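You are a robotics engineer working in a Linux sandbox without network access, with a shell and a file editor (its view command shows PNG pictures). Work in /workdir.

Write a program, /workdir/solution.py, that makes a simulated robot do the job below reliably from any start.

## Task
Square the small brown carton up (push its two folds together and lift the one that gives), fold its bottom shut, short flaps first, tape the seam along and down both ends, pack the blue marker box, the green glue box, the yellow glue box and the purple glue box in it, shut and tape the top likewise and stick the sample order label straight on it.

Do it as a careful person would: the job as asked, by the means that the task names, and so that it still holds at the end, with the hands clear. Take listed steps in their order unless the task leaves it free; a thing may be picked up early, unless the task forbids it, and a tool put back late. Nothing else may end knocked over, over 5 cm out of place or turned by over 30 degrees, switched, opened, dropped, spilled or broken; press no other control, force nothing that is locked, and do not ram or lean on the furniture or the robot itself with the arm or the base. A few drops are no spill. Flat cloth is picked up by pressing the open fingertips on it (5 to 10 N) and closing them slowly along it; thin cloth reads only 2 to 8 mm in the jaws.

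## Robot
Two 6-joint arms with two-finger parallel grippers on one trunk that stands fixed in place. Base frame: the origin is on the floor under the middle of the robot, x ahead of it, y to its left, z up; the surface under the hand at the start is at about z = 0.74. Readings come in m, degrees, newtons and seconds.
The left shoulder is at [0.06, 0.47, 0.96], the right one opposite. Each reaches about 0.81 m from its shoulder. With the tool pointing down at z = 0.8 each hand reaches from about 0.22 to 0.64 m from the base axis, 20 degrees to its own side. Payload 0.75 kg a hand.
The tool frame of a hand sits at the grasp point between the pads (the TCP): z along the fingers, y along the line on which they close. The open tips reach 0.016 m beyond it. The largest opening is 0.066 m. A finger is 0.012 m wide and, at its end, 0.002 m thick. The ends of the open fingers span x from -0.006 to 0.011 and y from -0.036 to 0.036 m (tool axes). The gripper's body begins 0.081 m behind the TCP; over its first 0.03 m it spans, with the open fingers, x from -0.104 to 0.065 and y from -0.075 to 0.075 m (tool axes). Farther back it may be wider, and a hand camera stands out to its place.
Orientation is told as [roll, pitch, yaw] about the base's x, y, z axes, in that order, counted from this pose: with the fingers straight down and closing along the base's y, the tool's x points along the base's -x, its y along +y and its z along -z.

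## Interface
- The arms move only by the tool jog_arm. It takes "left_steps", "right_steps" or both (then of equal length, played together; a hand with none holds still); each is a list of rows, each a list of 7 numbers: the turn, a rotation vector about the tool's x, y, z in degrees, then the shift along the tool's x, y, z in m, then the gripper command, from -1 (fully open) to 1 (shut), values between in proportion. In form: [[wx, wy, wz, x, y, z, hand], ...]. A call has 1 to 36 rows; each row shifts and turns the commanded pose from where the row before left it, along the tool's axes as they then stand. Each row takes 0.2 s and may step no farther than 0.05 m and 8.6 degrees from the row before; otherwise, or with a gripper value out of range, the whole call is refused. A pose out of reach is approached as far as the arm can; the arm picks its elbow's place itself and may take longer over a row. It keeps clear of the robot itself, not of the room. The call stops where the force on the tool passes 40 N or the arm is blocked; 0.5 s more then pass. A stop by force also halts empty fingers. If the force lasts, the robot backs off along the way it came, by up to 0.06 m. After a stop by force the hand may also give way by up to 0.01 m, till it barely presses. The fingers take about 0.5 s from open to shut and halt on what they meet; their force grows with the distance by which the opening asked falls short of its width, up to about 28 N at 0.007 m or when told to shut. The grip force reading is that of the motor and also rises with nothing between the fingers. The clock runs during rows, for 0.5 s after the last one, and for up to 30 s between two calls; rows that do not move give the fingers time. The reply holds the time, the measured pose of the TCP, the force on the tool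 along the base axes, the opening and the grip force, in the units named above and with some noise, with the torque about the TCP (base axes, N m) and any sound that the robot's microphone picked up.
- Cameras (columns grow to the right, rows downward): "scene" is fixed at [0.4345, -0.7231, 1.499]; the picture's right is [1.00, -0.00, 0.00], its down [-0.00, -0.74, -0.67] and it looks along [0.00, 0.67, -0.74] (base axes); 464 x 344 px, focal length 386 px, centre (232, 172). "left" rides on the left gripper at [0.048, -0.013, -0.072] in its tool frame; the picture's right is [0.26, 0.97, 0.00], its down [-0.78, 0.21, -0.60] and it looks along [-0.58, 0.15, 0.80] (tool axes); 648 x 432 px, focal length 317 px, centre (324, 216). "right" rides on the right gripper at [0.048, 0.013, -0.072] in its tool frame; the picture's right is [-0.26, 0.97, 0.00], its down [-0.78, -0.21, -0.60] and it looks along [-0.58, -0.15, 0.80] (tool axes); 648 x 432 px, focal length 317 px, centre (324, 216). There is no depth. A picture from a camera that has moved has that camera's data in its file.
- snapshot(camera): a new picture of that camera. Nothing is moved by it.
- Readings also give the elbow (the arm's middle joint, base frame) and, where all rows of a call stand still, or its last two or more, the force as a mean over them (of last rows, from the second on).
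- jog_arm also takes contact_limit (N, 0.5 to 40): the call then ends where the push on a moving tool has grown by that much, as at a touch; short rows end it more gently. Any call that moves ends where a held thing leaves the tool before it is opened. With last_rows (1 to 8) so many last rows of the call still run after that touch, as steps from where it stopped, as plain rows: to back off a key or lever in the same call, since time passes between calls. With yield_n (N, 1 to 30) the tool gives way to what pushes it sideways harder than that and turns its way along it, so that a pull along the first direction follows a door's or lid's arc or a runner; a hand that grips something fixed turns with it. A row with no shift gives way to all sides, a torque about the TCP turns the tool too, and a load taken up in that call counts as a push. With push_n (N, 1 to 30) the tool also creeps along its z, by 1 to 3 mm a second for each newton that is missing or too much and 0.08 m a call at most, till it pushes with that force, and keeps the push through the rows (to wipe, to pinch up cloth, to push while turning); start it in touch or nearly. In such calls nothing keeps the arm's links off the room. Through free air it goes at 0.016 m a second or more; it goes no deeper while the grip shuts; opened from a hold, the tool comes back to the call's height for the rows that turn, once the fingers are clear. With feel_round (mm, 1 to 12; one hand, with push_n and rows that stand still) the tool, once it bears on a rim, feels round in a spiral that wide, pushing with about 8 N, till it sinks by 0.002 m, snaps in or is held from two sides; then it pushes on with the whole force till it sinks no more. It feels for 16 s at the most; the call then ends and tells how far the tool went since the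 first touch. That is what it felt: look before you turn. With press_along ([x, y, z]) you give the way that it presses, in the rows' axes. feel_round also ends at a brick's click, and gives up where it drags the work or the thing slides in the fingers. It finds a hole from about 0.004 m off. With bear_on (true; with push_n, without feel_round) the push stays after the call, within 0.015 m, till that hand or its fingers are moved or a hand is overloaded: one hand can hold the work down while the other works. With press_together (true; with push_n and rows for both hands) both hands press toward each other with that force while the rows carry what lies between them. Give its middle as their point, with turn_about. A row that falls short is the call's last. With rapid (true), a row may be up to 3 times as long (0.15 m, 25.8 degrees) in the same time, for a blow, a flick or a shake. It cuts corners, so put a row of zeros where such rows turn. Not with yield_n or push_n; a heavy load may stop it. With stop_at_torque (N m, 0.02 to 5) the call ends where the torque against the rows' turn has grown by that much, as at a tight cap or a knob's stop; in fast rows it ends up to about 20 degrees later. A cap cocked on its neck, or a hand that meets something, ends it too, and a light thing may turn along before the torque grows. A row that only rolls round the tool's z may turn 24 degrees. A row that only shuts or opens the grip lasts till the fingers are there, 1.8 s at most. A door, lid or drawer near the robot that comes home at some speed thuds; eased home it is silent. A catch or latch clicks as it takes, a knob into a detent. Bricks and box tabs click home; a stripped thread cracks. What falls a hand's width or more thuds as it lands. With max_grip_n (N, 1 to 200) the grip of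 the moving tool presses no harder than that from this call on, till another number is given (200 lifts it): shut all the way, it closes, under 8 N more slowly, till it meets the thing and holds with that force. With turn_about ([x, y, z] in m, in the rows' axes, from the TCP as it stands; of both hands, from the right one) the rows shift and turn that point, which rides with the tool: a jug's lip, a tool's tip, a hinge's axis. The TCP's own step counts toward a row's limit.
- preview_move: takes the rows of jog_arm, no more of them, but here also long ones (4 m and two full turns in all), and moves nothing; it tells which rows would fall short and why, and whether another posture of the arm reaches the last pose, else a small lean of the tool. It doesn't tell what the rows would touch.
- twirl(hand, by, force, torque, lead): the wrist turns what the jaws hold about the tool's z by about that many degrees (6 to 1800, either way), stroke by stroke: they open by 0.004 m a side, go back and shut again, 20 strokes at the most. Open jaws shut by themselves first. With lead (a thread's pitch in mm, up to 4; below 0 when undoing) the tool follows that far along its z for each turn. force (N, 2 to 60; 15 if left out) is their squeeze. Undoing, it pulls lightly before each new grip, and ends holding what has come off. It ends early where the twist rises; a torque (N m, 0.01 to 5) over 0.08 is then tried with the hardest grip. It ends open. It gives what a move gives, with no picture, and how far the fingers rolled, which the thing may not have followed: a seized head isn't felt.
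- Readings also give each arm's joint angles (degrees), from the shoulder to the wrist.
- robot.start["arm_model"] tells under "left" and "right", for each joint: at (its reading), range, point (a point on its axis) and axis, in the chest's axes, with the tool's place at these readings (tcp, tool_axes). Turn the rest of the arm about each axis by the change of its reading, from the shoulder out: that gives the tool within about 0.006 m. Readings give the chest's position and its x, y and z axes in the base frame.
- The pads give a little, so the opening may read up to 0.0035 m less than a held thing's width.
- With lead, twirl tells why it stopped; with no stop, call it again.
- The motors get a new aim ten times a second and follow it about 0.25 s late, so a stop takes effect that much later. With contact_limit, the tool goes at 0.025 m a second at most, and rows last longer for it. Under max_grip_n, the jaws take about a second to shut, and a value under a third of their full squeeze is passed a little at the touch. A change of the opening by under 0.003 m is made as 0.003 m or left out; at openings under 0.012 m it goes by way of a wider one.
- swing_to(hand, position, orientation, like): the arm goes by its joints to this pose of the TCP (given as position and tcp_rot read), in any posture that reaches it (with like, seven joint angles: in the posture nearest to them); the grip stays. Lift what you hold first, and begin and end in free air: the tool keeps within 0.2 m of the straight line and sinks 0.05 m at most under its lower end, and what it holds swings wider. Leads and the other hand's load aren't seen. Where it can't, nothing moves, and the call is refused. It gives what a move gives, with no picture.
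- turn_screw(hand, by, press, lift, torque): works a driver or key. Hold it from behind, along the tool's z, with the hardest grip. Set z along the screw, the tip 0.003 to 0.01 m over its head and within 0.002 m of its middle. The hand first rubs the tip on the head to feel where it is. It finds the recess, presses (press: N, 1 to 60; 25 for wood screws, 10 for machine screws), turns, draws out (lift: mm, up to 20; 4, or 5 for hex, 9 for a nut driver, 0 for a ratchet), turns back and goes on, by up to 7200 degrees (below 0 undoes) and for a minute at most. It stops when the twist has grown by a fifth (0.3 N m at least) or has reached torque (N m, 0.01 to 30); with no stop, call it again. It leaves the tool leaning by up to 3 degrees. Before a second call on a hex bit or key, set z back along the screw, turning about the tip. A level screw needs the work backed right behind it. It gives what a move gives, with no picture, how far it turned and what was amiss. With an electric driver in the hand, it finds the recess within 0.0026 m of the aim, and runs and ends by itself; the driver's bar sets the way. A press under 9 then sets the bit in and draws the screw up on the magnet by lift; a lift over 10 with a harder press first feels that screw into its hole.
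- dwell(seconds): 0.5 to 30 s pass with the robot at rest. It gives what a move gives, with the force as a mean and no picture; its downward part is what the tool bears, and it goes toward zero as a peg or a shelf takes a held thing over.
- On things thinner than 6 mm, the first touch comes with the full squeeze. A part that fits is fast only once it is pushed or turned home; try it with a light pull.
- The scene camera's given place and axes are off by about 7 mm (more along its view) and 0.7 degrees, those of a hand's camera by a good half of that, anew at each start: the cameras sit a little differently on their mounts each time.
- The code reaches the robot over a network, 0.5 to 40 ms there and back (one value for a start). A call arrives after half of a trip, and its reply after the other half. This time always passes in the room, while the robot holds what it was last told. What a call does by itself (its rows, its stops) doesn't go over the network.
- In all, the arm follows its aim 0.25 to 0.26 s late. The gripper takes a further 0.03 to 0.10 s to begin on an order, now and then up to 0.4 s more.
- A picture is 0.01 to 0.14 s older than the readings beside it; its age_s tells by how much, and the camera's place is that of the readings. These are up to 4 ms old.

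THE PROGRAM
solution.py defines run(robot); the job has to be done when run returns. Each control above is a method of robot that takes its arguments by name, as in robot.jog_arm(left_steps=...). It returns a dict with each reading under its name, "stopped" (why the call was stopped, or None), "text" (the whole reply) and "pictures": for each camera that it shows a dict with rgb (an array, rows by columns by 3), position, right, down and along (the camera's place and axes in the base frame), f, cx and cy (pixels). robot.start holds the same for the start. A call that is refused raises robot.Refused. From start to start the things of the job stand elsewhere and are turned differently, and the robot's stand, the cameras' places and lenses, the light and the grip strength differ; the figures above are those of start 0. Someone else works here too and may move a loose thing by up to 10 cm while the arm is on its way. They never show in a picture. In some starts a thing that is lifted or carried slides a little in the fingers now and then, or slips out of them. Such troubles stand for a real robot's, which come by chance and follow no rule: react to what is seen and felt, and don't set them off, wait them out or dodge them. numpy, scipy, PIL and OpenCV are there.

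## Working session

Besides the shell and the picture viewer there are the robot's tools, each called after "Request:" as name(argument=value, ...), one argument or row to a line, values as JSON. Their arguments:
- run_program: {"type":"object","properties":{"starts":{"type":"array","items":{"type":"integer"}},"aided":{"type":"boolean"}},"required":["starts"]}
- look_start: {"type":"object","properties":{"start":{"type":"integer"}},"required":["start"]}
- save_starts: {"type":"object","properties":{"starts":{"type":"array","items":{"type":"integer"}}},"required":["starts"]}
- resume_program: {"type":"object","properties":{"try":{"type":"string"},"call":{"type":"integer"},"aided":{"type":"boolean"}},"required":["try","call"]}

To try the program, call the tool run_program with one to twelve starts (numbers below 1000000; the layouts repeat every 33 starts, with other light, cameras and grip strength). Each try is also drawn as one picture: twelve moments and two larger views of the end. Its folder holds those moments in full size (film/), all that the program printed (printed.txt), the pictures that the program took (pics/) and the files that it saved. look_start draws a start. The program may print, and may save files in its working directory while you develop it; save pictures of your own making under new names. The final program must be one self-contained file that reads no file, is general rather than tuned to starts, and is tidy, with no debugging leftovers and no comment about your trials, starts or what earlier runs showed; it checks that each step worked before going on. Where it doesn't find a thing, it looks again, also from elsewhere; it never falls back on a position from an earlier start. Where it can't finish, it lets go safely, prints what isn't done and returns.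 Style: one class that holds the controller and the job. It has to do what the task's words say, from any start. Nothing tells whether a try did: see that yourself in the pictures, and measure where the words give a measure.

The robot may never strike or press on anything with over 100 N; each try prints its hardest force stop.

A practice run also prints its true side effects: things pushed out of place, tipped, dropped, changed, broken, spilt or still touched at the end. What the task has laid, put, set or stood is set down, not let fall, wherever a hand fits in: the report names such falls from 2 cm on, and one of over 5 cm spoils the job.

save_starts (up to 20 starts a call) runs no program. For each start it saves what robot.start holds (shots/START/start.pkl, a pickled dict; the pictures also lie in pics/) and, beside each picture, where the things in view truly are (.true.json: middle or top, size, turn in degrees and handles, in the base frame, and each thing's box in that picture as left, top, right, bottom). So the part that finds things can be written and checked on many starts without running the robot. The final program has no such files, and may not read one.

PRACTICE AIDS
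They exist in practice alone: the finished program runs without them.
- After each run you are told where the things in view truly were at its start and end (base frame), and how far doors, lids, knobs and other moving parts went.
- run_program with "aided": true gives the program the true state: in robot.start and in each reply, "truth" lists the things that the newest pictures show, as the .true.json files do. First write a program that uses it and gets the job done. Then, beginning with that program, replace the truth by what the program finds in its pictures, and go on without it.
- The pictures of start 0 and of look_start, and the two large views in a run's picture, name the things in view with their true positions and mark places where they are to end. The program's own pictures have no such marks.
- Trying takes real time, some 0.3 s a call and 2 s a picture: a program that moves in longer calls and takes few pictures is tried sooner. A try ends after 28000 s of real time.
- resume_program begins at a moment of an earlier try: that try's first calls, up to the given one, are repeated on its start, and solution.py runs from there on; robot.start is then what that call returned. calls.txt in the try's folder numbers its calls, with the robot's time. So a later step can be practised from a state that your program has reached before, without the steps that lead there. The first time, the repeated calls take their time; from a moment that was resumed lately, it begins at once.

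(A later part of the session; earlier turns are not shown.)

```bash
cd /workdir && cat src/40_* src/80_* src/99_*
```

```text
    # ---- The boxes

    def pick(self, name, hand, turn, tilt, roll=0., back=0.):
        """Take a box across its width, with the tool tilted along it. The box turns and rolls to fit the jaws."""
        def at(z):
            box = flat_pose(*self.place[name][:2], self.place[name][2] + turn, TABLE + z + abs(roll) / 3000)
            return {hand: box @ pose(size[2] / 2 * Z, rx(roll)) @ pose(-size[2] / 2 * Z) @ grasp}

        size, self.gap[hand] = BOXES[name], OPEN
        grasp = pose((-back, 0, size[2] - .004), pointing(X, tilt))
        self.park(OTHER[hand])
        self.reach(at(.1))
        self.confirm(name, hand)
        self.move(at(.045))
        self.settle(hand)
        self.move(at(0), speed=.08)
        self.grip({hand: 0}, force=15)
        self.expect(abs(self.opening(hand) - size[1]) < .006, f'the {name} box is not in the fingers')
        box = inverse(grasp)
        self.held[hand] = SimpleNamespace(name=name, pose=box, points=beads(cuboid(box, size, (size[2] / 2 + .004) * Z)),
                                          width=size[1], mass=.08, tip=TIP * Z)
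        del self.world[name]
        self.move(at(.07))
        self.inspect(hand, hand, .004)

    def put(self, hand, figures):
        """Set the box in a hand down on the table."""
        box = self.held[hand]
        low = flat_pose(*figures, TABLE + .001) @ inverse(box.pose)
        self.reach({hand: shifted(low, .07 * Z)})
        self.move({hand: low}, speed=.08)
        self.grip({hand: OPEN})
        self.held[hand] = None
        self.shift({hand: .08 * Z})
        self.note(box.name, figures)

    def fetch(self, name):
        """Take a box in the way that suits its place in the carton."""
        self.perform(partial(self.pick, name, LEFT), [(turn, PACKING[name][3], roll) for roll in (0, -10, 10) for turn in (0, 180)],
                     [LEFT], [name])

    def put_aside(self, name):
        """Move a box out of the zones, to a place from which it can be packed."""
        def free(figures):
            points = beads(resting_shape(name, figures)[name][0], .02)
            return (distance(points, self.zones).min() > .01 and distance(points, self.solids([name, 'table'])).min() > .028
                    and distance(points, [self.table]).max() == 0)

        def land(hand, *figures):
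            self.put(hand, figures)
            if self.rehearsal:
                self.perform(partial(self.fetch, name), hands=())

        def carry_off(hand, *grasp):
            self.pick(name, hand, *grasp)
            self.perform(partial(land, hand), spots, [hand])

        spots = sorted(product(np.arange(.24, .62, .02), np.arange(.2, .6, .02), (-90, -45, 0, 45, 90, 180)),
                       key=lambda f: np.hypot(f[0] - .3, f[1] - .55) + (f[2] % 90) / 1000)
        spots = list(filter(free, spots))
        grasps = sorted(product([LEFT], (0, 180, -15, 15, 165, 195, -25, 25, 155, 205), (10, 25, 35, 45, 52),
                                (0, -12, 12), (0, .025)),
                        key=lambda g: 2 * abs(wrap(g[1], 180)) + g[2] + 2 * abs(g[3]) + 500 * g[4])
        self.perform(carry_off, grasps, [LEFT], [name])

    def make_room(self):
        """Clear the boxes out of the carton's way, and bring it to where it can be squared up."""
        def workable(figures):
            self.world = {name: solids for name, solids in self.world.items() if name not in BOXES}
            offsets = [(0, 0, 0)]
            if np.any(figures != self.place['carton'][:3]):
                self.drag(figures)
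                offsets = (.006, .006, 0), (-.006, .006, 0), (0, -.008, 0)
            for offset in offsets:
                self.foresee('flat', figures + offset)
                self.square()
                self.upend()

        here = self.place['carton'][:3]
        places = [here, *np.array(list(product(np.arange(.33, .5, .02), np.arange(-.13, .18, .02), (-90, -100, -80, -70))))]
        places.sort(key=lambda f: norm((f - (.43, -.05, -90)) * [1, 1, .003]) - .04 * (f is here))
        goal = next((f for f in places if self.feasible(workable, f)), None)
        self.expect(goal is not None, 'there is no room to square the carton up')
        zones = [cuboid(flat_pose(*f), (.42, .285, .1)) for f in np.linspace(here, goal, 5)]
        zones += [cuboid(flat_pose(*goal), (.24, .15, .1), -.28 * X), cuboid(flat_pose(*goal), (.32, .5, .1), (-.085, -.1, 0)),
                  cuboid(flat_pose(*WORK), (.14, .3, .1), .14 * Y), *disc(flat_pose(*WORK), .175, .1, (0, 0, 0))]
        self.zones = zones
        for name in sorted(BOXES, key=lambda name: -self.place[name][1]):
            if distance(beads(self.world[name][0], .02), zones).min() < .002:
                self.put_aside(name)
        for _ in range(4):
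            here = self.place['carton'][:3]
            if norm((here - goal) * [1, 1, .003]) < .02 and self.feasible(workable, here):
                return
            self.drag(goal + np.clip(goal - here, [-.005, -.005, -1], [.005, .005, 1]))
        raise Trouble('the carton does not slide into place')

    def pack(self, name):
        """Set a box into its place in the carton."""
        def lower(lean, turn):
            def at(z, aside=0., more=0):
                box = floor @ pose((0, aside, z), ry(-lean - more) @ rx(roll)) @ pose(-height * Z, rz(yaw + turn))
                return {LEFT: box @ inverse(self.held[LEFT].pose)}

            height = BOXES[name][2] - .004
            floor = flat_pose(*self.place['carton'][:3], TABLE + .005 + height) @ pose(middle)
            off, up = -.03 if roll else .025, TABLE - floor[2, 3]
            way = [at(up + .26, off, 12), at(up + .19, off, 6), at(up + .13, off / 2), at(min(.05, up + .12))]
            self.reach(way[0])
            self.confirm('carton')
            self.move(*way[1:], speed=.1)
            self.settle(LEFT)
            self.move(at(0), speed=.03)
            self.grip({LEFT: self.held[LEFT].width + .006})
            self.held[LEFT] = None
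            self.move(*way[::-1])

        middle, yaw, roll = PACKING[name][:3]
        if name in self.world:
            if not self.feasible(self.fetch, name):
                self.put_aside(name)
            self.fetch(name)
        if self.held[LEFT]:
            self.perform(lower, product((0, 3, 6, 9), (0, 180) if roll else (0,)), [LEFT], ['carton'])
        if roll:
            self.perform(self.shove, product((0, 3, 6, 9), (0, 180)), [LEFT], ['carton'])
        self.look_inside(name)

    def shove(self, lean, turn):
        """Push the box that lies lengthwise against its wall, to leave room for those that lie crosswise."""
        def at(y, z, roll):
            R = ry(-lean) @ rx(roll) @ pointing(X, 0) @ rz(turn)
            return {LEFT: flat_pose(*self.place['carton'][:3]) @ tips(np.array([0, y, z]), R)}

        self.gap[LEFT] = 0
        self.reach(at(.005, .24, 3))
        self.move(at(.005, .06, 3))
        self.move(at(.005, .02, 3), speed=.06)
        self.move(at(.032, .02, 12), speed=.03)
        self.move(at(.015, .03, 6), at(.005, .24, 3))

    def look_inside(self, name):
        """See that a box lies in the carton, and whether that has moved."""
        self.gap[LEFT] = OPEN
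        self.travel({LEFT: self.vantage(LEFT, self.rim()[:3, 3], np.array([-.02, .03, .33]))})
        view = self.confirm('carton', LEFT)
        inside = distance(level(TABLE), [cuboid(self.rim(), (LENGTH, WIDTH, 1))]) == 0
        cast = np.median(sample(view.rgb, project(view, level(TABLE + .05)))[inside], axis=0) / view.white
        view.white, view.odds = view.white * np.sqrt(cast / cast.mean()), {}
        if np.sum(overhead([view], name, TABLE + .05)[inside] > .2) * CELL ** 2 < .001:
            self.note(name, self.place['carton'][:3])
            self.expect(False, f'the {name} box is not in the carton')
        del self.place[name]

    # ---- The job

    def steps(self):
        return {'look over the table': self.survey,
                'make room': self.make_room,
                'square the carton up': self.square,
                'stand it on its top': self.upend,
                'fold the short bottom flaps': partial(self.crease, WORK),
                'fold the long bottom flaps': self.fold,
                'tape the bottom': self.tape,
                'put the gun down': self.return_gun,
                'turn the carton over': self.turn_over,
                'spread the top flaps': self.flare,
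                **{f'pack the {name} box': partial(self.pack, name) for name in BOXES},
                'fold the short top flaps': self.crease,
                'fold the long top flaps': self.fold,
                'tape the top': self.tape,
                'put the gun back': self.return_gun,
                'stick the label on': self.label,
                'rub the label down': self.rub_label,
                'take the hands away': partial(self.park, *HANDS)}

    def withdraw(self):
        """Take the hands off the work. What has slipped out of them lies somewhere below."""
        for hand, held in self.held.items():
            self.push[hand] = np.zeros(3)
            if held and abs(self.opening(hand) - held.width) > .007:
                T, self.held[hand] = self.tool(hand) @ held.pose, None
                self.note(held.name, [*T[:2, 3], heading(T)])
                self.doubtful.add(held.name)
        for hand in HANDS:
            with suppress(Trouble):
                self.grip({hand: 0 if self.held[hand] else max(self.gap[hand], min(OPEN, self.opening(hand) + .02))}, None)
        for hand, (back, up) in product(HANDS, ((.02, .015), (0, .04), (0, .04))):
            if self.clearance(hand, self.goal[hand]) < .06:
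                with suppress(Trouble):
                    self.shift({hand: up * Z - back * self.target(hand)[:3, 2]}, speed=.06)

    def attempt(self, title, step):
        """Do a step. After trouble, take the hands away, look again at the things concerned and start it over."""
        self.doubtful = set()
        for self.tries in range(TRIES):
            try:
                for name in sorted(self.doubtful & set(self.place) & set(self.world)):
                    self.watch(name)
                step()
                return True
            except (Trouble, self.robot.Refused) as trouble:
                print(f'Trying to {title}: {trouble}')
                self.withdraw()
        return False

    def give_up(self):
        """Put down what the hands hold, and take them away."""
        for step in self.return_gun, partial(self.park, *HANDS):
            self.attempt('clear up', step)

    def work(self):
        steps = self.steps()
        for k, (title, step) in enumerate(steps.items()):
            if not self.attempt(title, step):
                self.give_up()
                print('Not done:', '; '.join(list(steps)[k:]))
                return
        print('The carton is packed, taped and labelled.')


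def run(robot):
    Packer(robot).work()
```

```bash
cd /workdir && cat src/50_*
```

```text
    # ---- The carton

    def rim(self):
        """The middle of the upper end of the standing carton."""
        return carton_pose(self.stance, self.place['carton']) @ pose(HEIGHT / 2 * Z)

    def foresee(self, stance, figures, long=0., short=0.):
        """Note how the carton should stand after a motion."""
        self.stance = stance
        self.note('carton', [*figures[:3], 2 if stance == 'flat' else 90, long, short, long, short])
        if self.rehearsal:
            points = np.vstack([beads(part) for part in self.world['carton']])
            if distance(points, self.solids(('carton', 'table') + ('stand',) * (stance == 'flat'))).min() < .004:
                raise Trouble('the carton would touch something')

    def drag(self, goal):
        """Slide the flat carton under the fingertips of both hands."""
        def slide(across, tilt):
            def at(figures, z):
                points = {h: carry(flat_pose(*figures), (-.15 * SIDE[h], across, .011 + z)) for h in HANDS}
                return {h: tips(p, pointing(unit((p - SHOULDER[h]) * [1, 1, 0]), tilt)) for h, p in points.items()}

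            self.gap = {h: .004 for h in HANDS}
            self.reach(at(self.place['carton'][:3], .06))
            self.confirm('carton')
            way = np.linspace(self.place['carton'][:3], goal, 4)
            self.move(at(way[0], .001), speed=.06)
            self.press({h: -7 * Z for h in HANDS})
            self.move(*(at(figures, .001) for figures in way[1:]), speed=.04, turn=10)
            self.move(at(goal, .06), pushes={h: 0 * Z for h in HANDS})
            for figures in way[1:]:
                self.foresee('flat', figures)

        self.perform(slide, product((-.04, 0, .04), (0, 9)), touching=['carton'])
        self.watch('carton')

    def square(self):
        """Push the folds together, lift the right one, and bend the walls beyond square so that they stay there."""
        def left(out, z=0.):
            return {LEFT: T @ tips(np.array([-.2425 - out, 0, floor[LEFT] + z + .0015]), pointing(X, 45) @ rz(turn))}

        def right(radius, angle, tilt=32, z=0., pivot=0.):
            return {RIGHT: T @ corner((pivot, 0, floor[RIGHT] + BOARD + z) + radius * ry(-angle) @ X, pointing(-X, tilt))}

        def top(angle, z=0.):
            return {LEFT: T @ tips((-.18, 0, BOARD + z) + WIDTH * ry(-angle) @ X, pointing(X, 15) @ rz(turn))}

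        def span():
            return norm(carry(self.tool(LEFT), TIP * Z) - carry(self.tool(RIGHT), (-.006, 0, TIP)))

        def action(way):
            nonlocal turn
            turn, self.gap = way, {LEFT: 0, RIGHT: OPEN}
            self.reach({**left(.014, .07), **right(.187, shear, z=.07)})
            self.confirm('carton')
            self.move({**left(.014, .008), **right(.187, 2, z=.008)}, speed=.08)
            self.move({**left(.014, -.005), **right(.187, 2, z=-.006)}, speed=.02)
            for hand, low in {**left(.014), **right(.187, 2, z=-.001)}.items():
                floor[hand] = 0 if self.rehearsal else self.tool(hand)[2, 3] - low[2, 3]
            self.move({**left(.014, .008), **right(.187, shear, z=.008)}, speed=.04)
            self.move(*({**left(out), **right(.171 + out, shear, tilt, z)} for out in (.012, .004)), speed=.03)
            self.settle(*HANDS, tolerance=.0007)
            self.move({**left(-.002), **right(.171, shear, tilt, z)}, right(.157, shear, tilt, z), speed=.03)
            if shear < 12:
                shut = span()
                for angle, radius in (4.5, .394), (8, .39), (11, .385), (12, .376):
                    self.move(right(radius, angle, 34, pivot=-.241), speed=.04)
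                    if span() < shut - .005:
                        break
                else:
                    self.move(right(.4, 7, pivot=-.241), right(.165, 6), right(.19, 4), left(.015, .01), speed=.04)
                    self.expect(False, 'the carton does not open')
            self.move(*(right(.16, angle, 30) for angle in range(35, 96, 10) if angle > shear), speed=.05)
            self.move(right(.157, 97, 28), speed=.03)
            self.move({**left(.03, .01), **right(.157, 99, 28)}, {**left(.1, .08), **right(.159, 105, 25)}, left(.14, .2), speed=.1)
            self.move({**right(.161, 111, 25), **top(100, .06)}, {**right(.163, 118, 25), **top(118, .06)}, speed=.1)
            self.move(top(118), top(129, -.002), speed=.05)
            self.shift({RIGHT: .06 * T[:3, 0] + .08 * Z})
            self.call('dwell', seconds=4)
            self.move(top(120), top(110), top(100), top(90), top(90, .05), speed=.08)
            self.foresee('lying', [*carry(T, -LENGTH / 2 * X)[:2], heading(T)])

        shear, turn, floor = self.place['carton'][3], 0, {h: 0. for h in HANDS}
        T = flat_pose(*self.place['carton'][:3]) @ pose((LENGTH - WIDTH * cos(shear)) / 2 * X)
        z, tilt = ((-.0003, 32), (-.0018, 26), (.0012, 32))[self.tries % 3]
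        self.perform(action, [(90,), (-90,)], touching=['carton', 'table'])
        self.watch('carton')
        self.expect(abs(self.place['carton'][3] - 90) < 12, 'the carton is not square')

    def upend(self):
        """Take the carton by its short bottom flaps and stand it on its top flaps."""
        def action(up, lean, *end):
            def at(angle, lift=0., back=0.):
                start, share = self.place['carton'], angle / 90
                p = (1 - share) * carry(carton_pose('lying', start), .117 * Z)[:2] + share * np.array(end)
                T = flat_pose(*p, (1 - share) * start[2] - 90 * share, TABLE + .254 * sin(angle) + .0883 * cos(angle) + lift)
                R = pointing(Y, 90 - lean)
                return {h: T @ pose(R=rx(-angle)) @ pose((-.1215 * SIDE[h], 0, up) - back * R[:, 2], R) for h in HANDS}

            self.gap = {h: .04 for h in HANDS}
            self.reach(at(0, back=.07))
            self.confirm('carton')
            self.move(at(0, back=.04))
            self.settle(*HANDS)
            self.move(at(0), speed=.06)
            self.grip({h: 0 for h in HANDS})
            self.move(*(at(angle, .02) for angle in range(0, 91, 15)), speed=.1)
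            self.move(at(90), speed=.04)
            self.grip({h: .03 for h in HANDS})
            self.shift({h: .04 * Z - .03 * X for h in HANDS})
            self.foresee('upended', [*end, -90])

        grasps = (0, 27), (0, 32), (.025, 27), (.05, 20), (.04, 27)
        ends = [x for x in (.385, .365, .345, .325) if x > min(.38, self.table[0, 0] + .07)]
        self.perform(action, [(*grasp, x, 0) for grasp in grasps for x in ends], touching=['carton'])
        self.watch('carton')

    def crease(self, goal=None):
        """Fold both short flaps in and pinch them against their walls. They may serve to turn the carton to a goal."""
        def action(*leans):
            def at(x, z, gap=OPEN):
                mark = {}
                for hand, lean in zip(HANDS, leans):
                    point = np.array([SIDE[hand] * (x - .1215 - gap / 2), lean / 400 - .02, z - BOARD])
                    mark[hand] = self.rim() @ tips(point, pointing(Y, lean * np.interp(x, [-.05, .04], [2, 1])))
                return mark

            self.gap = {h: OPEN for h in HANDS}
            self.reach(at(-.05, .06))
            self.confirm('carton')
            self.move(*(at(.055 * sin(a) - .004 * cos(a), .055 * cos(a) + .004 * sin(a)) for a in (-15, 0, 20, 40, 60, 80, 95)),
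                      at(.05, -.022), speed=.06)
            self.insist(at(.005, -.022, .008), gaps={h: 0 for h in HANDS}, speed=.02, max_grip_n=200)
            self.call('dwell', seconds=3)
            pinched.update({h: self.opening(h) for h in HANDS})
            start, marks = self.place['carton'], []
            for figures in np.linspace(start[:3], start[:3] if goal is None else goal, 5):
                self.foresee(self.stance, figures, start[4], 100)
                marks.append(at(.005, -.012, .008))
            if goal is not None:
                self.move(*marks, at(.005, -.02, .008), speed=.08)
            self.insist(at(.052, -.022), gaps={h: OPEN for h in HANDS}, speed=.03)
            self.move(at(.052, .02), at(-.03, .03))

        pinched = {}
        self.perform(action, product((0, 10), (18, 22)), touching=['carton'])
        self.watch('carton')
        self.expect(max(pinched.values()) < .026, 'something is in the way of a short flap')

    def insist(self, mark, **options):
        """A move in which the fingers may lose their touch with the work."""
        for _ in range(4):
            try:
                return self.move(mark, **options)
            except Trouble as trouble:
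                if 'left the tool' not in str(trouble):
                    raise
        raise Trouble('the fingers keep losing their hold')

    def fold(self):
        """Fold both long flaps in at once, and hold them down till their creases have taken it."""
        def action(most):
            def at(a, z=0.):
                p = rx(a) @ (0, .002, .062) + (0, .0865, z + .002)
                tilt = np.interp(a, [0, 70], [20, most])
                return {h: self.rim() @ corner(p * (1, SIDE[h], 1), pointing(-SIDE[h] * Y, tilt)) for h in HANDS}

            first, self.gap = min(self.place['carton'][[4, 6]].min(), 0) - 18, {h: OPEN for h in HANDS}
            self.reach(at(first, .05))
            self.confirm('carton')
            self.move(at(first))
            self.move(*(at(a) for a in np.linspace(first, 92, 9)[1:]), speed=.05)
            self.call('dwell', seconds=4)
            self.move(at(75), at(50), at(30), at(30, .04), speed=.08)
            self.foresee(self.stance, self.place['carton'], 52, 100)

        self.perform(action, [(48,), (44,), (40,)], touching=['carton'])
        self.watch('carton')
        self.expect(self.place['carton'][[4, 6]].min() > 35, 'the long flaps do not stay in')

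    def turn_over(self):
        """Clamp the carton by its long walls. The right hand rolls it over, with the left fingertips for a pivot."""
        def action(aside):
            def at(angle, lift=0., out=0.):
                z = max(.106 * cos(angle), -.0845 * cos(angle)) + .1233 * abs(sin(angle)) + lift
                T = flat_pose(*(start + angle / 180 * (goal - start)), TABLE + z)
                down, dip = ry(angle) @ -Z, np.interp(angle, [0, 60, 120, 180], [7, 0, 0, -9])
                return {LEFT: T @ tips((.0883 + out) * Y, pointing(-Y, 81)),
                        RIGHT: T @ tips(-(.0883 + out) * Y, frame(Y * cos(dip) + down * sin(dip), -down) @ rz(12))}

            start, across, self.gap = self.place['carton'][:3], self.rim()[:3, 1], {LEFT: 0, RIGHT: OPEN}
            back = rz(WORK[2]) @ Y * -aside
            goal = WORK - back
            self.reach(at(0, .04, .035))
            self.confirm('carton')
            self.move(at(0, 0, .02), at(0, 0, .006))
            self.settle(*HANDS)
            self.move(at(0), speed=.03)
            self.press({h: -14 * SIDE[h] * across for h in HANDS})
            self.move(at(0, .02), speed=.04)
            self.move(*(at(angle, .02) for angle in range(15, 181, 15)), speed=.08, turn=25)
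            self.move(at(180, -.001), speed=.03)
            self.press({h: 0 * Z for h in HANDS})
            self.move(at(180, 0, .015), at(180, .04, .035), speed=.05)
            self.foresee('upright', goal)
            if aside:
                self.shift({RIGHT: back + .04 * Z})
                self.move({LEFT: at(180, -.03, .01)[LEFT]}, gaps={LEFT: OPEN})
                self.move({LEFT: shifted(at(180, -.03)[LEFT], back)}, speed=.04)
                self.shift({LEFT: .05 * Z - back})
                self.foresee('upright', WORK)

        self.perform(action, [(0,), (.025,), (.05,), (.07,)], touching=['carton'])
        self.watch('carton')

    def flare(self):
        """Bend the top flaps outward, so that there is room for the hand between them."""
        def action(side, half, flap, turns):
            def at(a, up=0., back=0.):
                return {h: self.rim() @ tips(SIDE[h] * side * (half + flap * sin(a) + .031 - back) + (flap * cos(a) - .018 + up) * Z, R)
                        for h, R in zip(HANDS, turns)}

            self.gap = {h: OPEN for h in HANDS}
            self.reach(at(0, .04, .015))
            self.confirm('carton')
            self.move(at(0, 0, .015))
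            self.move(at(0), at(12), at(25), at(38), speed=.05)
            self.call('dwell', seconds=3)
            self.move(at(15), at(15, .04))

        self.perform(partial(action, Y, .0865, LONG_FLAP), [([pointing(-X, -t)] * 2,) for t in (10, 18)], touching=['carton'])
        self.foresee('upright', self.place['carton'], -19)
        self.perform(partial(action, -X, .1215, SHORT_FLAP), [([pointing(-Y, 0), pointing(Y, t)],) for t in (25, 32, 39)],
                     touching=['carton'])
        self.foresee('upright', self.place['carton'], -19, -19)
        self.watch('carton')
```

```bash
cd /workdir && cat src/60_* src/70_*; cat dev.py; cat dry.py; cat mk.py
```

```text
    # ---- The tape

    def take_gun(self):
        """Take the gun by its handle, at a slant at which the butt comes to rest on the hand."""
        def action(slant):
            def at(z):
                return {RIGHT: shifted(resting('gun', self.place['gun']) @ gun_grasp(slant), z * Z)}

            self.gap[RIGHT] = .05
            self.reach(at(.07))
            self.confirm('gun', RIGHT)
            self.move(at(.04))
            self.settle(RIGHT)
            self.move(at(0), speed=.06)
            self.settle(RIGHT)
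            self.grip({RIGHT: 0})
            self.expect(abs(self.opening(RIGHT) - .023) < .006, 'the gun is not in the fingers')
            self.hold_gun(inverse(gun_grasp(54)), bulk=False)
            del self.world['gun']
            self.move(at(.08 + .2 * sin(54 - slant)), speed=.05)
            self.hold_gun(self.held[RIGHT].pose)

        if not self.held[RIGHT]:
            self.perform(action, [(50,), (42,), (34,), (22,)], [RIGHT], ['gun', 'table'])

    def hold_gun(self, T, bulk=True):
        """Note how the gun sits in the hand. On its way up from its place or down to it, its bulk is known to fit."""
        points = np.vstack([beads(solid) for solid in gun_solids(T)]) if bulk else carry(T, [(.02, 0, 0)])
        self.held[RIGHT] = SimpleNamespace(name='gun', pose=T, points=points, width=.024, mass=.4, tip=carry(T, ROLLER))

    def return_gun(self):
        """Lay the gun down where it was at the start."""
        def action(slant, farther):
            low = shifted(resting('gun', self.home['gun']) @ gun_grasp(slant), farther * X)
            self.reach({RIGHT: shifted(low, (.09 + .2 * sin(54 - slant)) * Z)})
            self.hold_gun(self.held[RIGHT].pose, bulk=False)
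            self.move({RIGHT: shifted(low, (.02 + .2 * sin(54 - slant)) * Z)})
            self.move({RIGHT: low}, speed=.03)
            self.held[RIGHT] = None
            self.note('gun', self.home['gun'] + farther * X)
            self.grip({RIGHT: .05})
            self.shift({RIGHT: .07 * Z})
            self.confirm('gun', RIGHT)

        if self.held[RIGHT] or norm((self.place['gun'] - self.home['gun']) * [1, 1, .002]) > .04:
            self.take_gun()
            self.park(LEFT)
            self.perform(action, product((50, 42, 34, 22), (0, .015, .025)), [RIGHT], ['gun', 'table'])

    def stroke(self):
        """Roll the tape up the far end, along the seam and down the near end, while the left hand holds the flaps."""
        def gun(x, z, rise, y=0.):
            R = np.column_stack([ry(rise) @ X, ry(rise) @ Z, -Y])
            return {RIGHT: top @ pose((x, y, z) - R @ ROLLER, R) @ inverse(self.held[RIGHT].pose)}

        def over(z, x=-.06, y=0.):
            return {LEFT: top @ tips(np.array([x, y, z]), pointing(X, 30))}

        def beside(z, y=.06):
            return {LEFT: top @ corner(np.array([.04, y, z]), pointing(-Y, 40))}

        top, self.gap[LEFT] = self.rim() @ pose(.002 * Z), OPEN
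        along = top[:3, 0]
        self.reach({**over(.15), **gun(.165, -.015, 78)})
        self.inspect(RIGHT, LEFT, .0004)
        self.confirm('carton')
        self.move(over(.06))
        self.move(over(.004), speed=.05)
        self.press({LEFT: -18 * Z})
        self.foresee(self.stance, self.place['carton'], 90, 100)
        self.move(gun(.15, -.034, 80), speed=.08)
        self.settle(RIGHT)
        self.heard = ''
        self.move(gun(.135, -.034, 80), speed=.03)
        self.press({RIGHT: 4 * Z - (9 + self.tries) * along})
        self.move(gun(.135, -.004, 76), speed=.03)
        self.move(gun(.135, .012, 74), gun(.131, .022, 72), speed=.03, pushes={RIGHT: 4 * Z})
        self.listen('rip', 'the tape does not take on the far end')
        self.settle(RIGHT, tolerance=.003)
        self.move(gun(.11, .022, 72), speed=.03, pushes={RIGHT: -2 * along})
        self.move(gun(.108, .012, 72), speed=.02, pushes={RIGHT: -9 * Z - 2 * along})
        self.move(gun(.055, .012, 72), speed=.04)
        self.press({RIGHT: -11 * Z})
        self.move(over(.02, -.075), pushes={LEFT: 0 * Z})
        self.move(over(.04, -.09, .1), beside(.04, .1), beside(.02))
        self.move(beside(.002), speed=.04, pushes={LEFT: -15 * Z})
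        self.move(gun(-.06, .012, 60), gun(-.12, .012, 50), speed=.05, pushes={RIGHT: -9 * Z - along})
        self.move(gun(-.143, .01, 45), speed=.03, pushes={RIGHT: -2 * along})
        self.settle(RIGHT, tolerance=.003)
        self.expect('snap' not in self.heard, 'the tape has torn on the seam')
        self.listen('rip', 'the tape does not run along the seam')
        self.move(gun(-.143, -.008, 42), speed=.03, pushes={RIGHT: -3 * Z})
        self.move(gun(-.135, -.01, 40), speed=.02, pushes={RIGHT: (9 + self.tries) * along - 3 * Z})
        self.move(gun(-.135, -.03, 38), speed=.03)
        self.listen('rip', 'the tape does not take on the near end')
        self.move(gun(-.16, -.026, 45), speed=.04, pushes={RIGHT: 0 * Z})
        self.move(gun(-.175, .01, 55), gun(-.19, .05, 55, -.06), speed=.04)
        self.listen('snap', 'the tape has not come off the gun')
        self.move(beside(.06), pushes={LEFT: 0 * Z})

    def tape(self):
        self.park(LEFT)
        self.take_gun()
        self.perform(self.stroke, touching=['carton'])
        self.park(RIGHT)
        self.watch('carton', [LEFT])
        self.expect(self.place['carton'][[4, 6]].min() > 75, 'the tape does not hold the flaps')

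    # ---- The label

    def take_label(self, turn, dip, yaw):
        """Pinch the end of the label that stands out from the feeder, and draw it off."""
        def at(x, z):
            T = flat_pose(*self.place['label'], FEEDER_TOP - .001)
            return {RIGHT: T @ label_grasp(turn, dip, yaw, x - .042, z)}

        self.gap[RIGHT] = .024
        self.reach(at(-.03, .05))
        self.confirm('label')
        self.move(at(-.024, 0))
        self.settle(RIGHT)
        self.move(at(0, 0), speed=.04)
        self.settle(RIGHT)
        self.grip({RIGHT: 0})
        sheet = inverse(label_grasp(turn, 0, yaw)) @ pose(R=ry(DROOP)) @ pose(.041 * X)
        self.held[RIGHT] = SimpleNamespace(name='label', pose=sheet, points=beads(cuboid(sheet, (*LABEL[:2], .02))),
                                           width=0, mass=0, tip=TIP * Z)
        self.move(at(-.006, .012), at(-.013, .06), at(-.018, .12), speed=.06)

    def label_place(self):
        return self.rim() @ pose((0, -.04, .002))

    def rubber(self, x, y, z):
        return {LEFT: self.label_place() @ corner(np.array([x, y, z]), pointing(-Y, 50))}

    def lay_label(self):
        """Lay the label on the right flap, far edge first, and hold it down with the left hand while the right lets go."""
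        def at(a, dip, z=0.):
            T = self.label_place() @ pose((.057, 0, z) - .098 * ry(a) @ X, ry(dip + DROOP)) @ pose(.041 * X)
            return {RIGHT: T @ inverse(held.pose)}

        held, self.gap[LEFT] = self.held[RIGHT], OPEN
        self.reach(at(38, 25, .04))
        self.travel({LEFT: self.vantage(LEFT, self.label_place()[:3, 3], np.array([.05, .1, .3]))})
        self.confirm('carton', LEFT)
        self.inspect(RIGHT, LEFT, .003, droop=5)
        self.move(at(38, 25, .02))
        self.settle(RIGHT)
        self.move(at(38, 25), at(28, 28), at(18, 35), at(9, 40), speed=.03)
        self.held[RIGHT], self.gap[LEFT] = None, .03
        self.reach(self.rubber(.03, .08, .05))
        self.move(self.rubber(.03, 0, .03), self.rubber(.03, 0, .001), speed=.05)
        self.press({LEFT: -8 * Z})
        self.grip({RIGHT: .008})
        self.shift({RIGHT: self.rim()[:3, :3] @ (-.025, 0, .004)}, speed=.03)
        self.shift({RIGHT: self.rim()[:3, :3] @ (-.02, -.1, .06)}, speed=.06)
        self.move(self.rubber(-.04, 0, .001), speed=.04)
        self.move(self.rubber(-.04, .05, .06), pushes={LEFT: 0 * Z})

    def find_label(self):
        """How the label lies on the carton, or None."""
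        self.gap[LEFT] = OPEN
        self.park(RIGHT)
        for offset in (-.02, .05, .3), (-.1, .1, .35):
            self.travel({LEFT: self.vantage(LEFT, self.label_place()[:3, 3], np.array(offset))})
            view = self.confirm('carton', LEFT)
            found = fit([view], lambda f: posed_shape('label', self.label_place() @ flat_pose(*f, 0)), np.zeros(3),
                        np.array([.02, .02, 10]))
            if found.share > .6 and found.count > 25:
                return found.figures
        return None

    def label(self):
        def action(*variant):
            self.take_label(*variant)
            self.perform(self.lay_label, touching=['carton'])

        if self.held[RIGHT]:
            self.perform(self.lay_label, touching=['carton'])
        elif not self.tries or self.find_label() is None:
            self.park(LEFT)
            self.watch('label', [RIGHT])
            self.perform(action, [(turn, dip, yaw) for yaw in (0, 20, 40, 55) for dip in (15, 22, 30) for turn in (1, -1)], [RIGHT], ['label', 'feeder'])
        figures = self.find_label()
        self.expect(figures is not None, 'the label is not on the carton')
        self.expect(abs(figures[2]) < 8, 'the label is not straight')

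    def rub_label(self):
        """Rub the label down along both sides, from its middle outward."""
        def action():
            self.gap[LEFT] = .03
            self.reach(self.rubber(0, .05, .06))
            self.confirm('carton')
            for y, x in product((-.022, .022), (.038, -.038)):
                self.move(self.rubber(0, y, .02), pushes={LEFT: 0 * Z})
                self.move(self.rubber(0, y, .001), speed=.04, pushes={LEFT: -7 * Z})
                self.move(self.rubber(x, y, .001), speed=.04)
                self.move(self.rubber(x, y, .02), speed=.06, pushes={LEFT: 0 * Z})
            self.shift({LEFT: .05 * Z})

        self.perform(action, hands=[LEFT], touching=['carton'])


import pickle,base64,traceback,time
np.set_printoptions(precision=3,suppress=True,linewidth=200)
_out=open('out.txt','w')
def print(*a): _out.write(' '.join(str(x) for x in a)[:400 if 'Trying' not in a[0] else 130]+'\n');_out.flush()
def I(v): return '('+','.join(str(int(round(x))) for x in v)+')'
LOG=SimpleNamespace(n=0,T={},states={},views=[],step=0,calls=[],film=[],fits=[])
def true_place(T,n,stance):
    try:
        if n=='carton':
            P={k[19:]:t for k,t in T.items() if k.startswith('small brown carton')};t=P['']
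            if stance=='flat': return np.r_[(np.array(t['centre'])+rz(t['yaw'])@X*.085)[:2],t['yaw']]
            W={k:np.array(P[k+' wall']['centre']) for k in('left','right','back') if k+' wall' in P};o=np.array(t['centre'])
            if 'back' in W: return np.r_[((o+W['back'])/2)[:2],t['yaw']]
            return None
        t=[T[k] for k in T if {'label':'order label','gun':'tape gun','blue':'blue marker'}.get(n,n) in k][0]
        return np.r_[t['centre'][:2],t['yaw']+(90 if n=='label' else 0)]
    except (KeyError,IndexError): return None
class Dev(Packer):
    def call(s,name,**a):
        if s.rehearsal: return None
        r=Packer.call(s,name,**a);LOG.n+=1
        if name=='snapshot': LOG.now={t['name']:t for t in r.get('truth',[])};LOG.T.update(LOG.now)
        LOG.calls.append((LOG.n,name,{k:v for k,v in s.reply.items() if k not in('pictures','text','truth')},dict(s.goal)))
        if r.get('stopped'): print('STOP',LOG.n,r['stopped'][:110])
        h=[l[:60] for l in r['text'].split('\n') if l.startswith('heard')]
        if h: print('   ',LOG.n,*h)
        return r
    def picture(s,hand):
        v=Packer.picture(s,hand)
        if LOG.step or KEEP: LOG.views.append(dict(vars(v),odds={},rgb=cv2.imencode('.png',v.rgb)[1],n=LOG.n,step=LOG.step,truth=LOG.now,tool={h:s.tool(h) for h in HANDS},place=dict(s.place),stance=s.stance,held=dict(s.held)))
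        return v
    def recognise(s,name,views,within):
        b=s.place.get(name);LOG.fits=[];ok=Packer.recognise(s,name,views,within);f=s.place.get(name);t=true_place(LOG.T,name,s.stance)
        if LOG.step or not ok: print('  see',LOG.n,name,'' if ok else 'NOT',*([] if f is None else [I(np.r_[f[:2]*1e3,f[2:]]),'' if b is None else 'moved'+I(np.r_[(f-b)[:2]*1e3,f[2]-b[2]]),'' if t is None else 'err'+I(np.r_[(f[:2]-t[:2])*1e3,wrap(f[2]-t[2],180)])]),*['%.2f %d'%(x.share,x.count) for x in LOG.fits])
        return ok
    def find_label(s):
        f=Packer.find_label(s);print('  label',None if f is None else I(f*[1e3,1e3,1]),'%.2f %d'%(LOG.fits[-1].share,LOG.fits[-1].count));return f
    def inspect(s,*h,**k):
        LOG.fits=[];Packer.inspect(s,*h,**k)
        for f in LOG.fits: print('  inspect',LOG.n,I(f.figures*[1e3,1e3,1e3,1,1,1]),'%.2f %d'%(f.share,f.count),'doubt',I(f.doubt*[1e4,1e4,1e4,10,10,10]))
    def confirm(s,*a):
        try:
            LOG.fits=[];b=s.place[a[0]]
            try: return Packer.confirm(s,*a)
            finally:
                for f in LOG.fits: print('  conf',LOG.n,a[0],I((f.figures-b)[:3]*[1e3,1e3,1]),f.count,f.wrong)
        except Trouble as e:
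            if not LENIENT: raise
            print('  (would stop)',e)
    def look_inside(s,n):
        try: Packer.look_inside(s,n)
        finally:
            f=true_place(LOG.T,'carton','upright');o='  inside'
            for b in BOXES:
                t=[t for k,t in LOG.now.items() if k.startswith(b) and 'box' in k]
                if t and f is not None and b not in s.world: f[2]=wrap(f[2],180);o+=' '+b[0]+I(np.r_[carry(inverse(flat_pose(*f)),t[0]['centre'])*1e3,wrap(t[0]['yaw']-f[2],180),t[0]['tilt']])
            print(o)
    def cstr(s):
        o=''
        for t in sorted(LOG.now.values(),key=lambda t:t['name']):
            n=t['name']
            if n=='small brown carton': o=f"B{I(np.array(t['centre'])*1e3)} y{t['yaw']:.0f} t{t['tilt']} "+o
            elif 'now' in t and (abs(t['now'])>2.5) and 'back wall' not in n and 'right wall' not in n: o+=''.join(w[0] for w in n.split()[3:] if w!='flap').upper()+f"{t['now']:.0f} "
        return o
    def tell(s,tag='',hands=HANDS,snap=True):
        if s.rehearsal: return
        if snap: LOG.film.append((LOG.n+1,LOG.step,cv2.imencode('.jpg',s.call('snapshot',camera='scene')['pictures']['scene']['rgb'])[1]))
        o=f'[{LOG.n}] {tag} '
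        for h in hands: o+=f"{h[0].upper()}{I(s.tool(h)[:3,3]*1e3)} e{I((s.tool(h)-s.target(h))[:3,3]*1e3)} F{I(s.reply[h+'_ft_force'])} g{s.opening(h)*1e3:.0f}| "
        if snap and getattr(s.held[RIGHT],'name','')=='gun' and RIGHT in hands and 'blue tape gun' in LOG.now:
            t=LOG.now['blue tape gun'];T=s.tool(RIGHT);y=T[:3,1]*np.sign(s.held[RIGHT].pose[1,1]);d=np.array(t['centre'])-t['handles'][0];x=unit(d-y*(d@y))
            G=pose(t['centre'],np.c_[x,y,np.cross(x,y)])@pose(R=rz(np.degrees(np.arcsin(d@y/norm(d))-np.arcsin(.017/norm(d)))));W=inverse(s.rim()@pose(.002*Z))
            o+='roller'+I(carry(W@G,ROLLER)*1e3)+' model'+I(carry(W@T@s.held[RIGHT].pose,ROLLER)*1e3)+' '
        print(o+(s.cstr() if snap else ''))
    def move(s,*marks,**o):
        try: Packer.move(s,*marks,**o)
        finally:
            if LOG.step in VERBOSE and not s.rehearsal: s.tell('',[h for h in HANDS if any(h in m for m in marks)])
    def feasible(s,action,*v):
        return Packer.feasible(s,action,*v)
    def perform(s,action,variants=((),),hands=HANDS,touching=()):
        def told(*v):
            if not s.rehearsal: print('  do',getattr(action,'__name__',None) or action.func.__name__,str([x if isinstance(x,(str,int)) else round(float(x),3) for x in v if np.isscalar(x)]),[s.flip[h] for h in hands])
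            return action(*v)
        return Packer.perform(s,told,variants,hands,touching)
    def attempt(s,title,step):
        if title not in s.steps(): return Packer.attempt(s,title,step)
        k=list(s.steps()).index(title)
        if k<FIRST: return True

        LOG.step=k;LOG.states[k]=(LOG.n,pickle.dumps({k:v for k,v in vars(s).items() if k not in('robot','reply')}),pickle.dumps(LOG.T))
        if k>LAST: raise KeyboardInterrupt
        print(f'== {k} {title} n{LOG.n} t{s.reply["time"]:.0f}')
        try: return Packer.attempt(s,title,step)
        finally:
            if FILM: s.tell('end',[])
_fit=fit
def fit(*a,**k):
    f=_fit(*a,**k);LOG.fits.append(f);return f
def run(robot):
    c=Dev(robot)
    if STATE:
        n,st,T=pickle.loads(base64.b64decode(STATE));LOG.n=n;vars(c).update(pickle.loads(st));LOG.T=pickle.loads(T);c.home=c.home or dict(c.place)
    if STATE and 'scene' not in c.white: c.align_scene();print('scene',I(c.lens[:3,3]*1e3),I(rotvec(c.lens[:3,:3])*10),LOG.fits[-1].share,LOG.fits[-1].count)
    try: job(c)
    except KeyboardInterrupt: pass
    except Exception: _out.write(traceback.format_exc()[-700:])
    finally:
        print('time',c.reply['time'],'calls',LOG.n);pickle.dump(vars(LOG),open('log.pkl','wb'))
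def job(c): c.work()
"""kinematic dry run of the whole job on layouts; everything goes as foreseen"""
import lib,sys,json,glob,pickle,time,traceback,os
from lib import *
np.set_printoptions(precision=3,suppress=True,linewidth=220)
def layout(s):
    T={}
    for f in glob.glob(f'shots/{s}/pics/*.true.json'):
        for t in json.load(open(f))['things']: T[t['name']]=t
    for f in glob.glob(f'runs/065_start{s}/views.pkl'): T.update(pickle.load(open(f,'rb'))[1])
    if os.path.exists('layouts.pkl'): T.update(pickle.load(open('layouts.pkl','rb')).get(s,{}).get('T',{}))
    return T
from t_v import truth
class D(Packer):
    def __init__(c,s):
        Packer.__init__(c,SimpleNamespace(start={h+k:v for h in HANDS for k,v in(('_tcp_rot',[0,0,0]),('_position',[0,0,0]),('_joint angles',[0]*7),('_finger_gap',0))}))
        c.goal={h:REST for h in HANDS};T=layout(s);c.why={};c.adrift={h:False for h in HANDS};c.moved=[]
        c.mount={h:pose([.048,-.013*SIDE[h],-.072],frame([-.58,.15*SIDE[h],.8],[.26*SIDE[h],.97,0])) for h in HANDS}
        for n in('carton','gun','label',*BOXES):
            try: f=truth(T,n)
            except (IndexError,KeyError):
                if n!='gun': raise Trouble('no '+n)
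                f=np.array([.45,-.58,0])
            if n in('label','gun'): f[2]=wrap(f[2],180)
            c.note(n,np.r_[f,FLAT[3:]] if n=='carton' else f)
        P=np.vstack([np.vstack(c.world[n]) for n in c.world if n in c.place and n!='gun'])
        dy=np.clip(c.place['carton'][1]+.085,-.1,.12)
        c.home=dict(c.place);c.table=block([P[:,0].min()-.03,-.7,0],[.8,max(P[:,1].max()+.01,.47),1]);c.world['leaflet']=[cuboid(flat_pose(max(.62,c.place['carton'][0]+.25),0,0)@pose(R=ry(35)),(.03,.5,.34),(.01,0,.17))]
        L=pickle.load(open('layouts.pkl','rb')).get(s) if os.path.exists('layouts.pkl') else None
        if os.path.exists(f'/tmp/sv{s}.pkl'): L=pickle.load(open(f'/tmp/sv{s}.pkl','rb'))
        if L: c.table=L['table'];c.world['leaflet']=L['world']['leaflet']
    def survey(c): pass
    def call(c,*a,**k): pass
    def expect(c,good,t):
        if 'no room' in t and not good: raise Trouble(t)
    def tool(c,h): return c.target(h)
    def confirm(c,*a): pass
    def inspect(c,*a,**k): pass
    def find_label(c): c.park(RIGHT);return np.zeros(3)
    def look_inside(c,n): c.gap[LEFT]=OPEN;c.travel({LEFT:c.vantage(LEFT,c.rim()[:3,3],np.array([-.02,.03,.33]))})
    def picture(c,h): pass
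    def recognise(c,*a): return True
    def put_aside(c,n):
        WHY.clear();c.moved.append('?'+n[0]+str(np.round(c.place[n],2)));Packer.put_aside(c,n);c.moved.pop();c.moved.append(n[0])
    def play(c,paths,hold=1,gaps=None,pushes=None,**o):
        if c.rehearsal: return c.imagine(paths,gaps or {})
        c.gap.update(gaps or {})
        for h in paths: c.goal[h]=paths[h][-1]
    def joints(c,h): return getattr(c,'goal',{h:REST})[h]
    def imagine(c,paths,gaps):
        try: Packer.imagine(c,paths,gaps)
        except Trouble as e:
            x=''
            for h in paths:
                q=np.array(paths[h])
                if h in str(e) and 'limits' in str(e): x=str(np.round(q[np.minimum(leeway(q)-2.5,np.abs(q[:,4])-10).argmin()]))
                if h in str(e) and 'touch' in str(e):
                    ce,r=c.body(h,q);x=str({n:(float(round(d.min(),3)),int(d.min(0).argmin())-len(r)) for n in c.world if n not in c.touching for d in [distance(ce,c.world[n])-r] if d.min()<.001})
            raise Trouble(str(e)+' '+x)
    def feasible(c,action,*v):
        def a(*v):
            try: action(*v)
            except Trouble as e:
                tb=[f for f in traceback.extract_tb(e.__traceback__) if f.filename.endswith('lib.py') and f.name not in('move','reach','travel','play','imagine','shift','perform','park','grip','press','insist')]
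                if 'cannot get at' not in str(e): WHY.append((tb[-1].lineno if tb else 0,str(e),v,dict(c.flip)))
                raise
        return Packer.feasible(c,a,*v)
WHY=[]
SRC=open('lib.py').read().split('\n')
def go(s,verbose=6,start=None,stop=None):
    t0=time.time()
    try: c=D(s)
    except Trouble as e: return f'{s} {e}'
    o=f'{s:2d} '
    for title,step in c.steps().items():
        WHY.clear();f0=c.place['carton'][:3]
        try: step()
        except Trouble as e:
            o+=f'{c.moved} FAIL {title}: {e}';seen=set()
            for l,w,v,fl in sorted(WHY,key=lambda w:-w[0]):
                if (l,w[:22]) not in seen and len(seen)<verbose: seen.add((l,w[:22]));o+=f'\n      {SRC[l-1].strip()[:70]} | {w} {list(fl.values())}'
            return o
        if title=='make room': o+='%.2f,%.2f,%.0f '%tuple(c.place['carton'][:3])
    return o+' '.join(c.moved)+' ok %.0fs'%(time.time()-t0)
if __name__=='__main__':
    from multiprocessing import Pool
    S=[int(a) for a in sys.argv[1:]] or range(33)
    with Pool(2) as p:
        ok=[]
        for o in p.imap(partial(go,verbose=6 if len(S)<4 else 2),S):
            if ' ok ' in o and len(S)>8: ok.append(o[:2]+'/'+o.split()[-1])
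            else: print(o,flush=True)
        print('ok',*ok)
"""mk.py final | lib | dev [from=RUN:STEP] [last=K] [v=K,K] [ex=FILE] [film=0] [keep=1]"""
import sys,pickle,base64,glob
src=''.join(open(f).read() for f in sorted(glob.glob('/workdir/src/[0-8]*.py')))
if sys.argv[1]=='final':
    open('/workdir/solution.py','w').write(src+open('/workdir/src/99_run.py').read());sys.exit()
open('/workdir/lib.py','w').write(src)
if sys.argv[1]=='lib': sys.exit()
o=dict(a.split('=') for a in sys.argv[2:]);st=None;first=0
if 'from' in o:
    r,k=o['from'].split(':');first=int(k);d=glob.glob(f'/workdir/runs/{r}*' if '_' not in r else f'/workdir/runs/{r}')[0]
    e=pickle.load(open(d+'/log.pkl','rb'))['states'][first];st=base64.b64encode(pickle.dumps(e));print('resume',d,'call',e[0])
open('/workdir/solution.py','w').write(src+open('/workdir/dev.py').read()+f"STATE={st!r}\nFIRST,LAST,VERBOSE,FILM,KEEP={first},{o.get('last',99)},[{o.get('v','')}],{o.get('film',1)},{o.get('keep',0)}\nTRIES={o.get('tries',3)};LENIENT={o.get('lenient',0)}\n"+(open(o['ex']).read() if 'ex' in o else ''))
```

```bash
cd /workdir && python3 mk.py dev tries=3 && cat o.sh && ls runs | tail -5 && nproc && free -g | head -2
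```

```text
cd /workdir; tail -n +${1:-1} $(ls -d runs/[0-9]*|tail -1)/out.txt | grep -v '^ *[~^]*$' | cut -c1-${2:-190}
078_start26
079_start26
080_start26
081_start26
082_start26
2
               total        used        free      shared  buff/cache   available
Mem:               3           0           3           0           0           3
```

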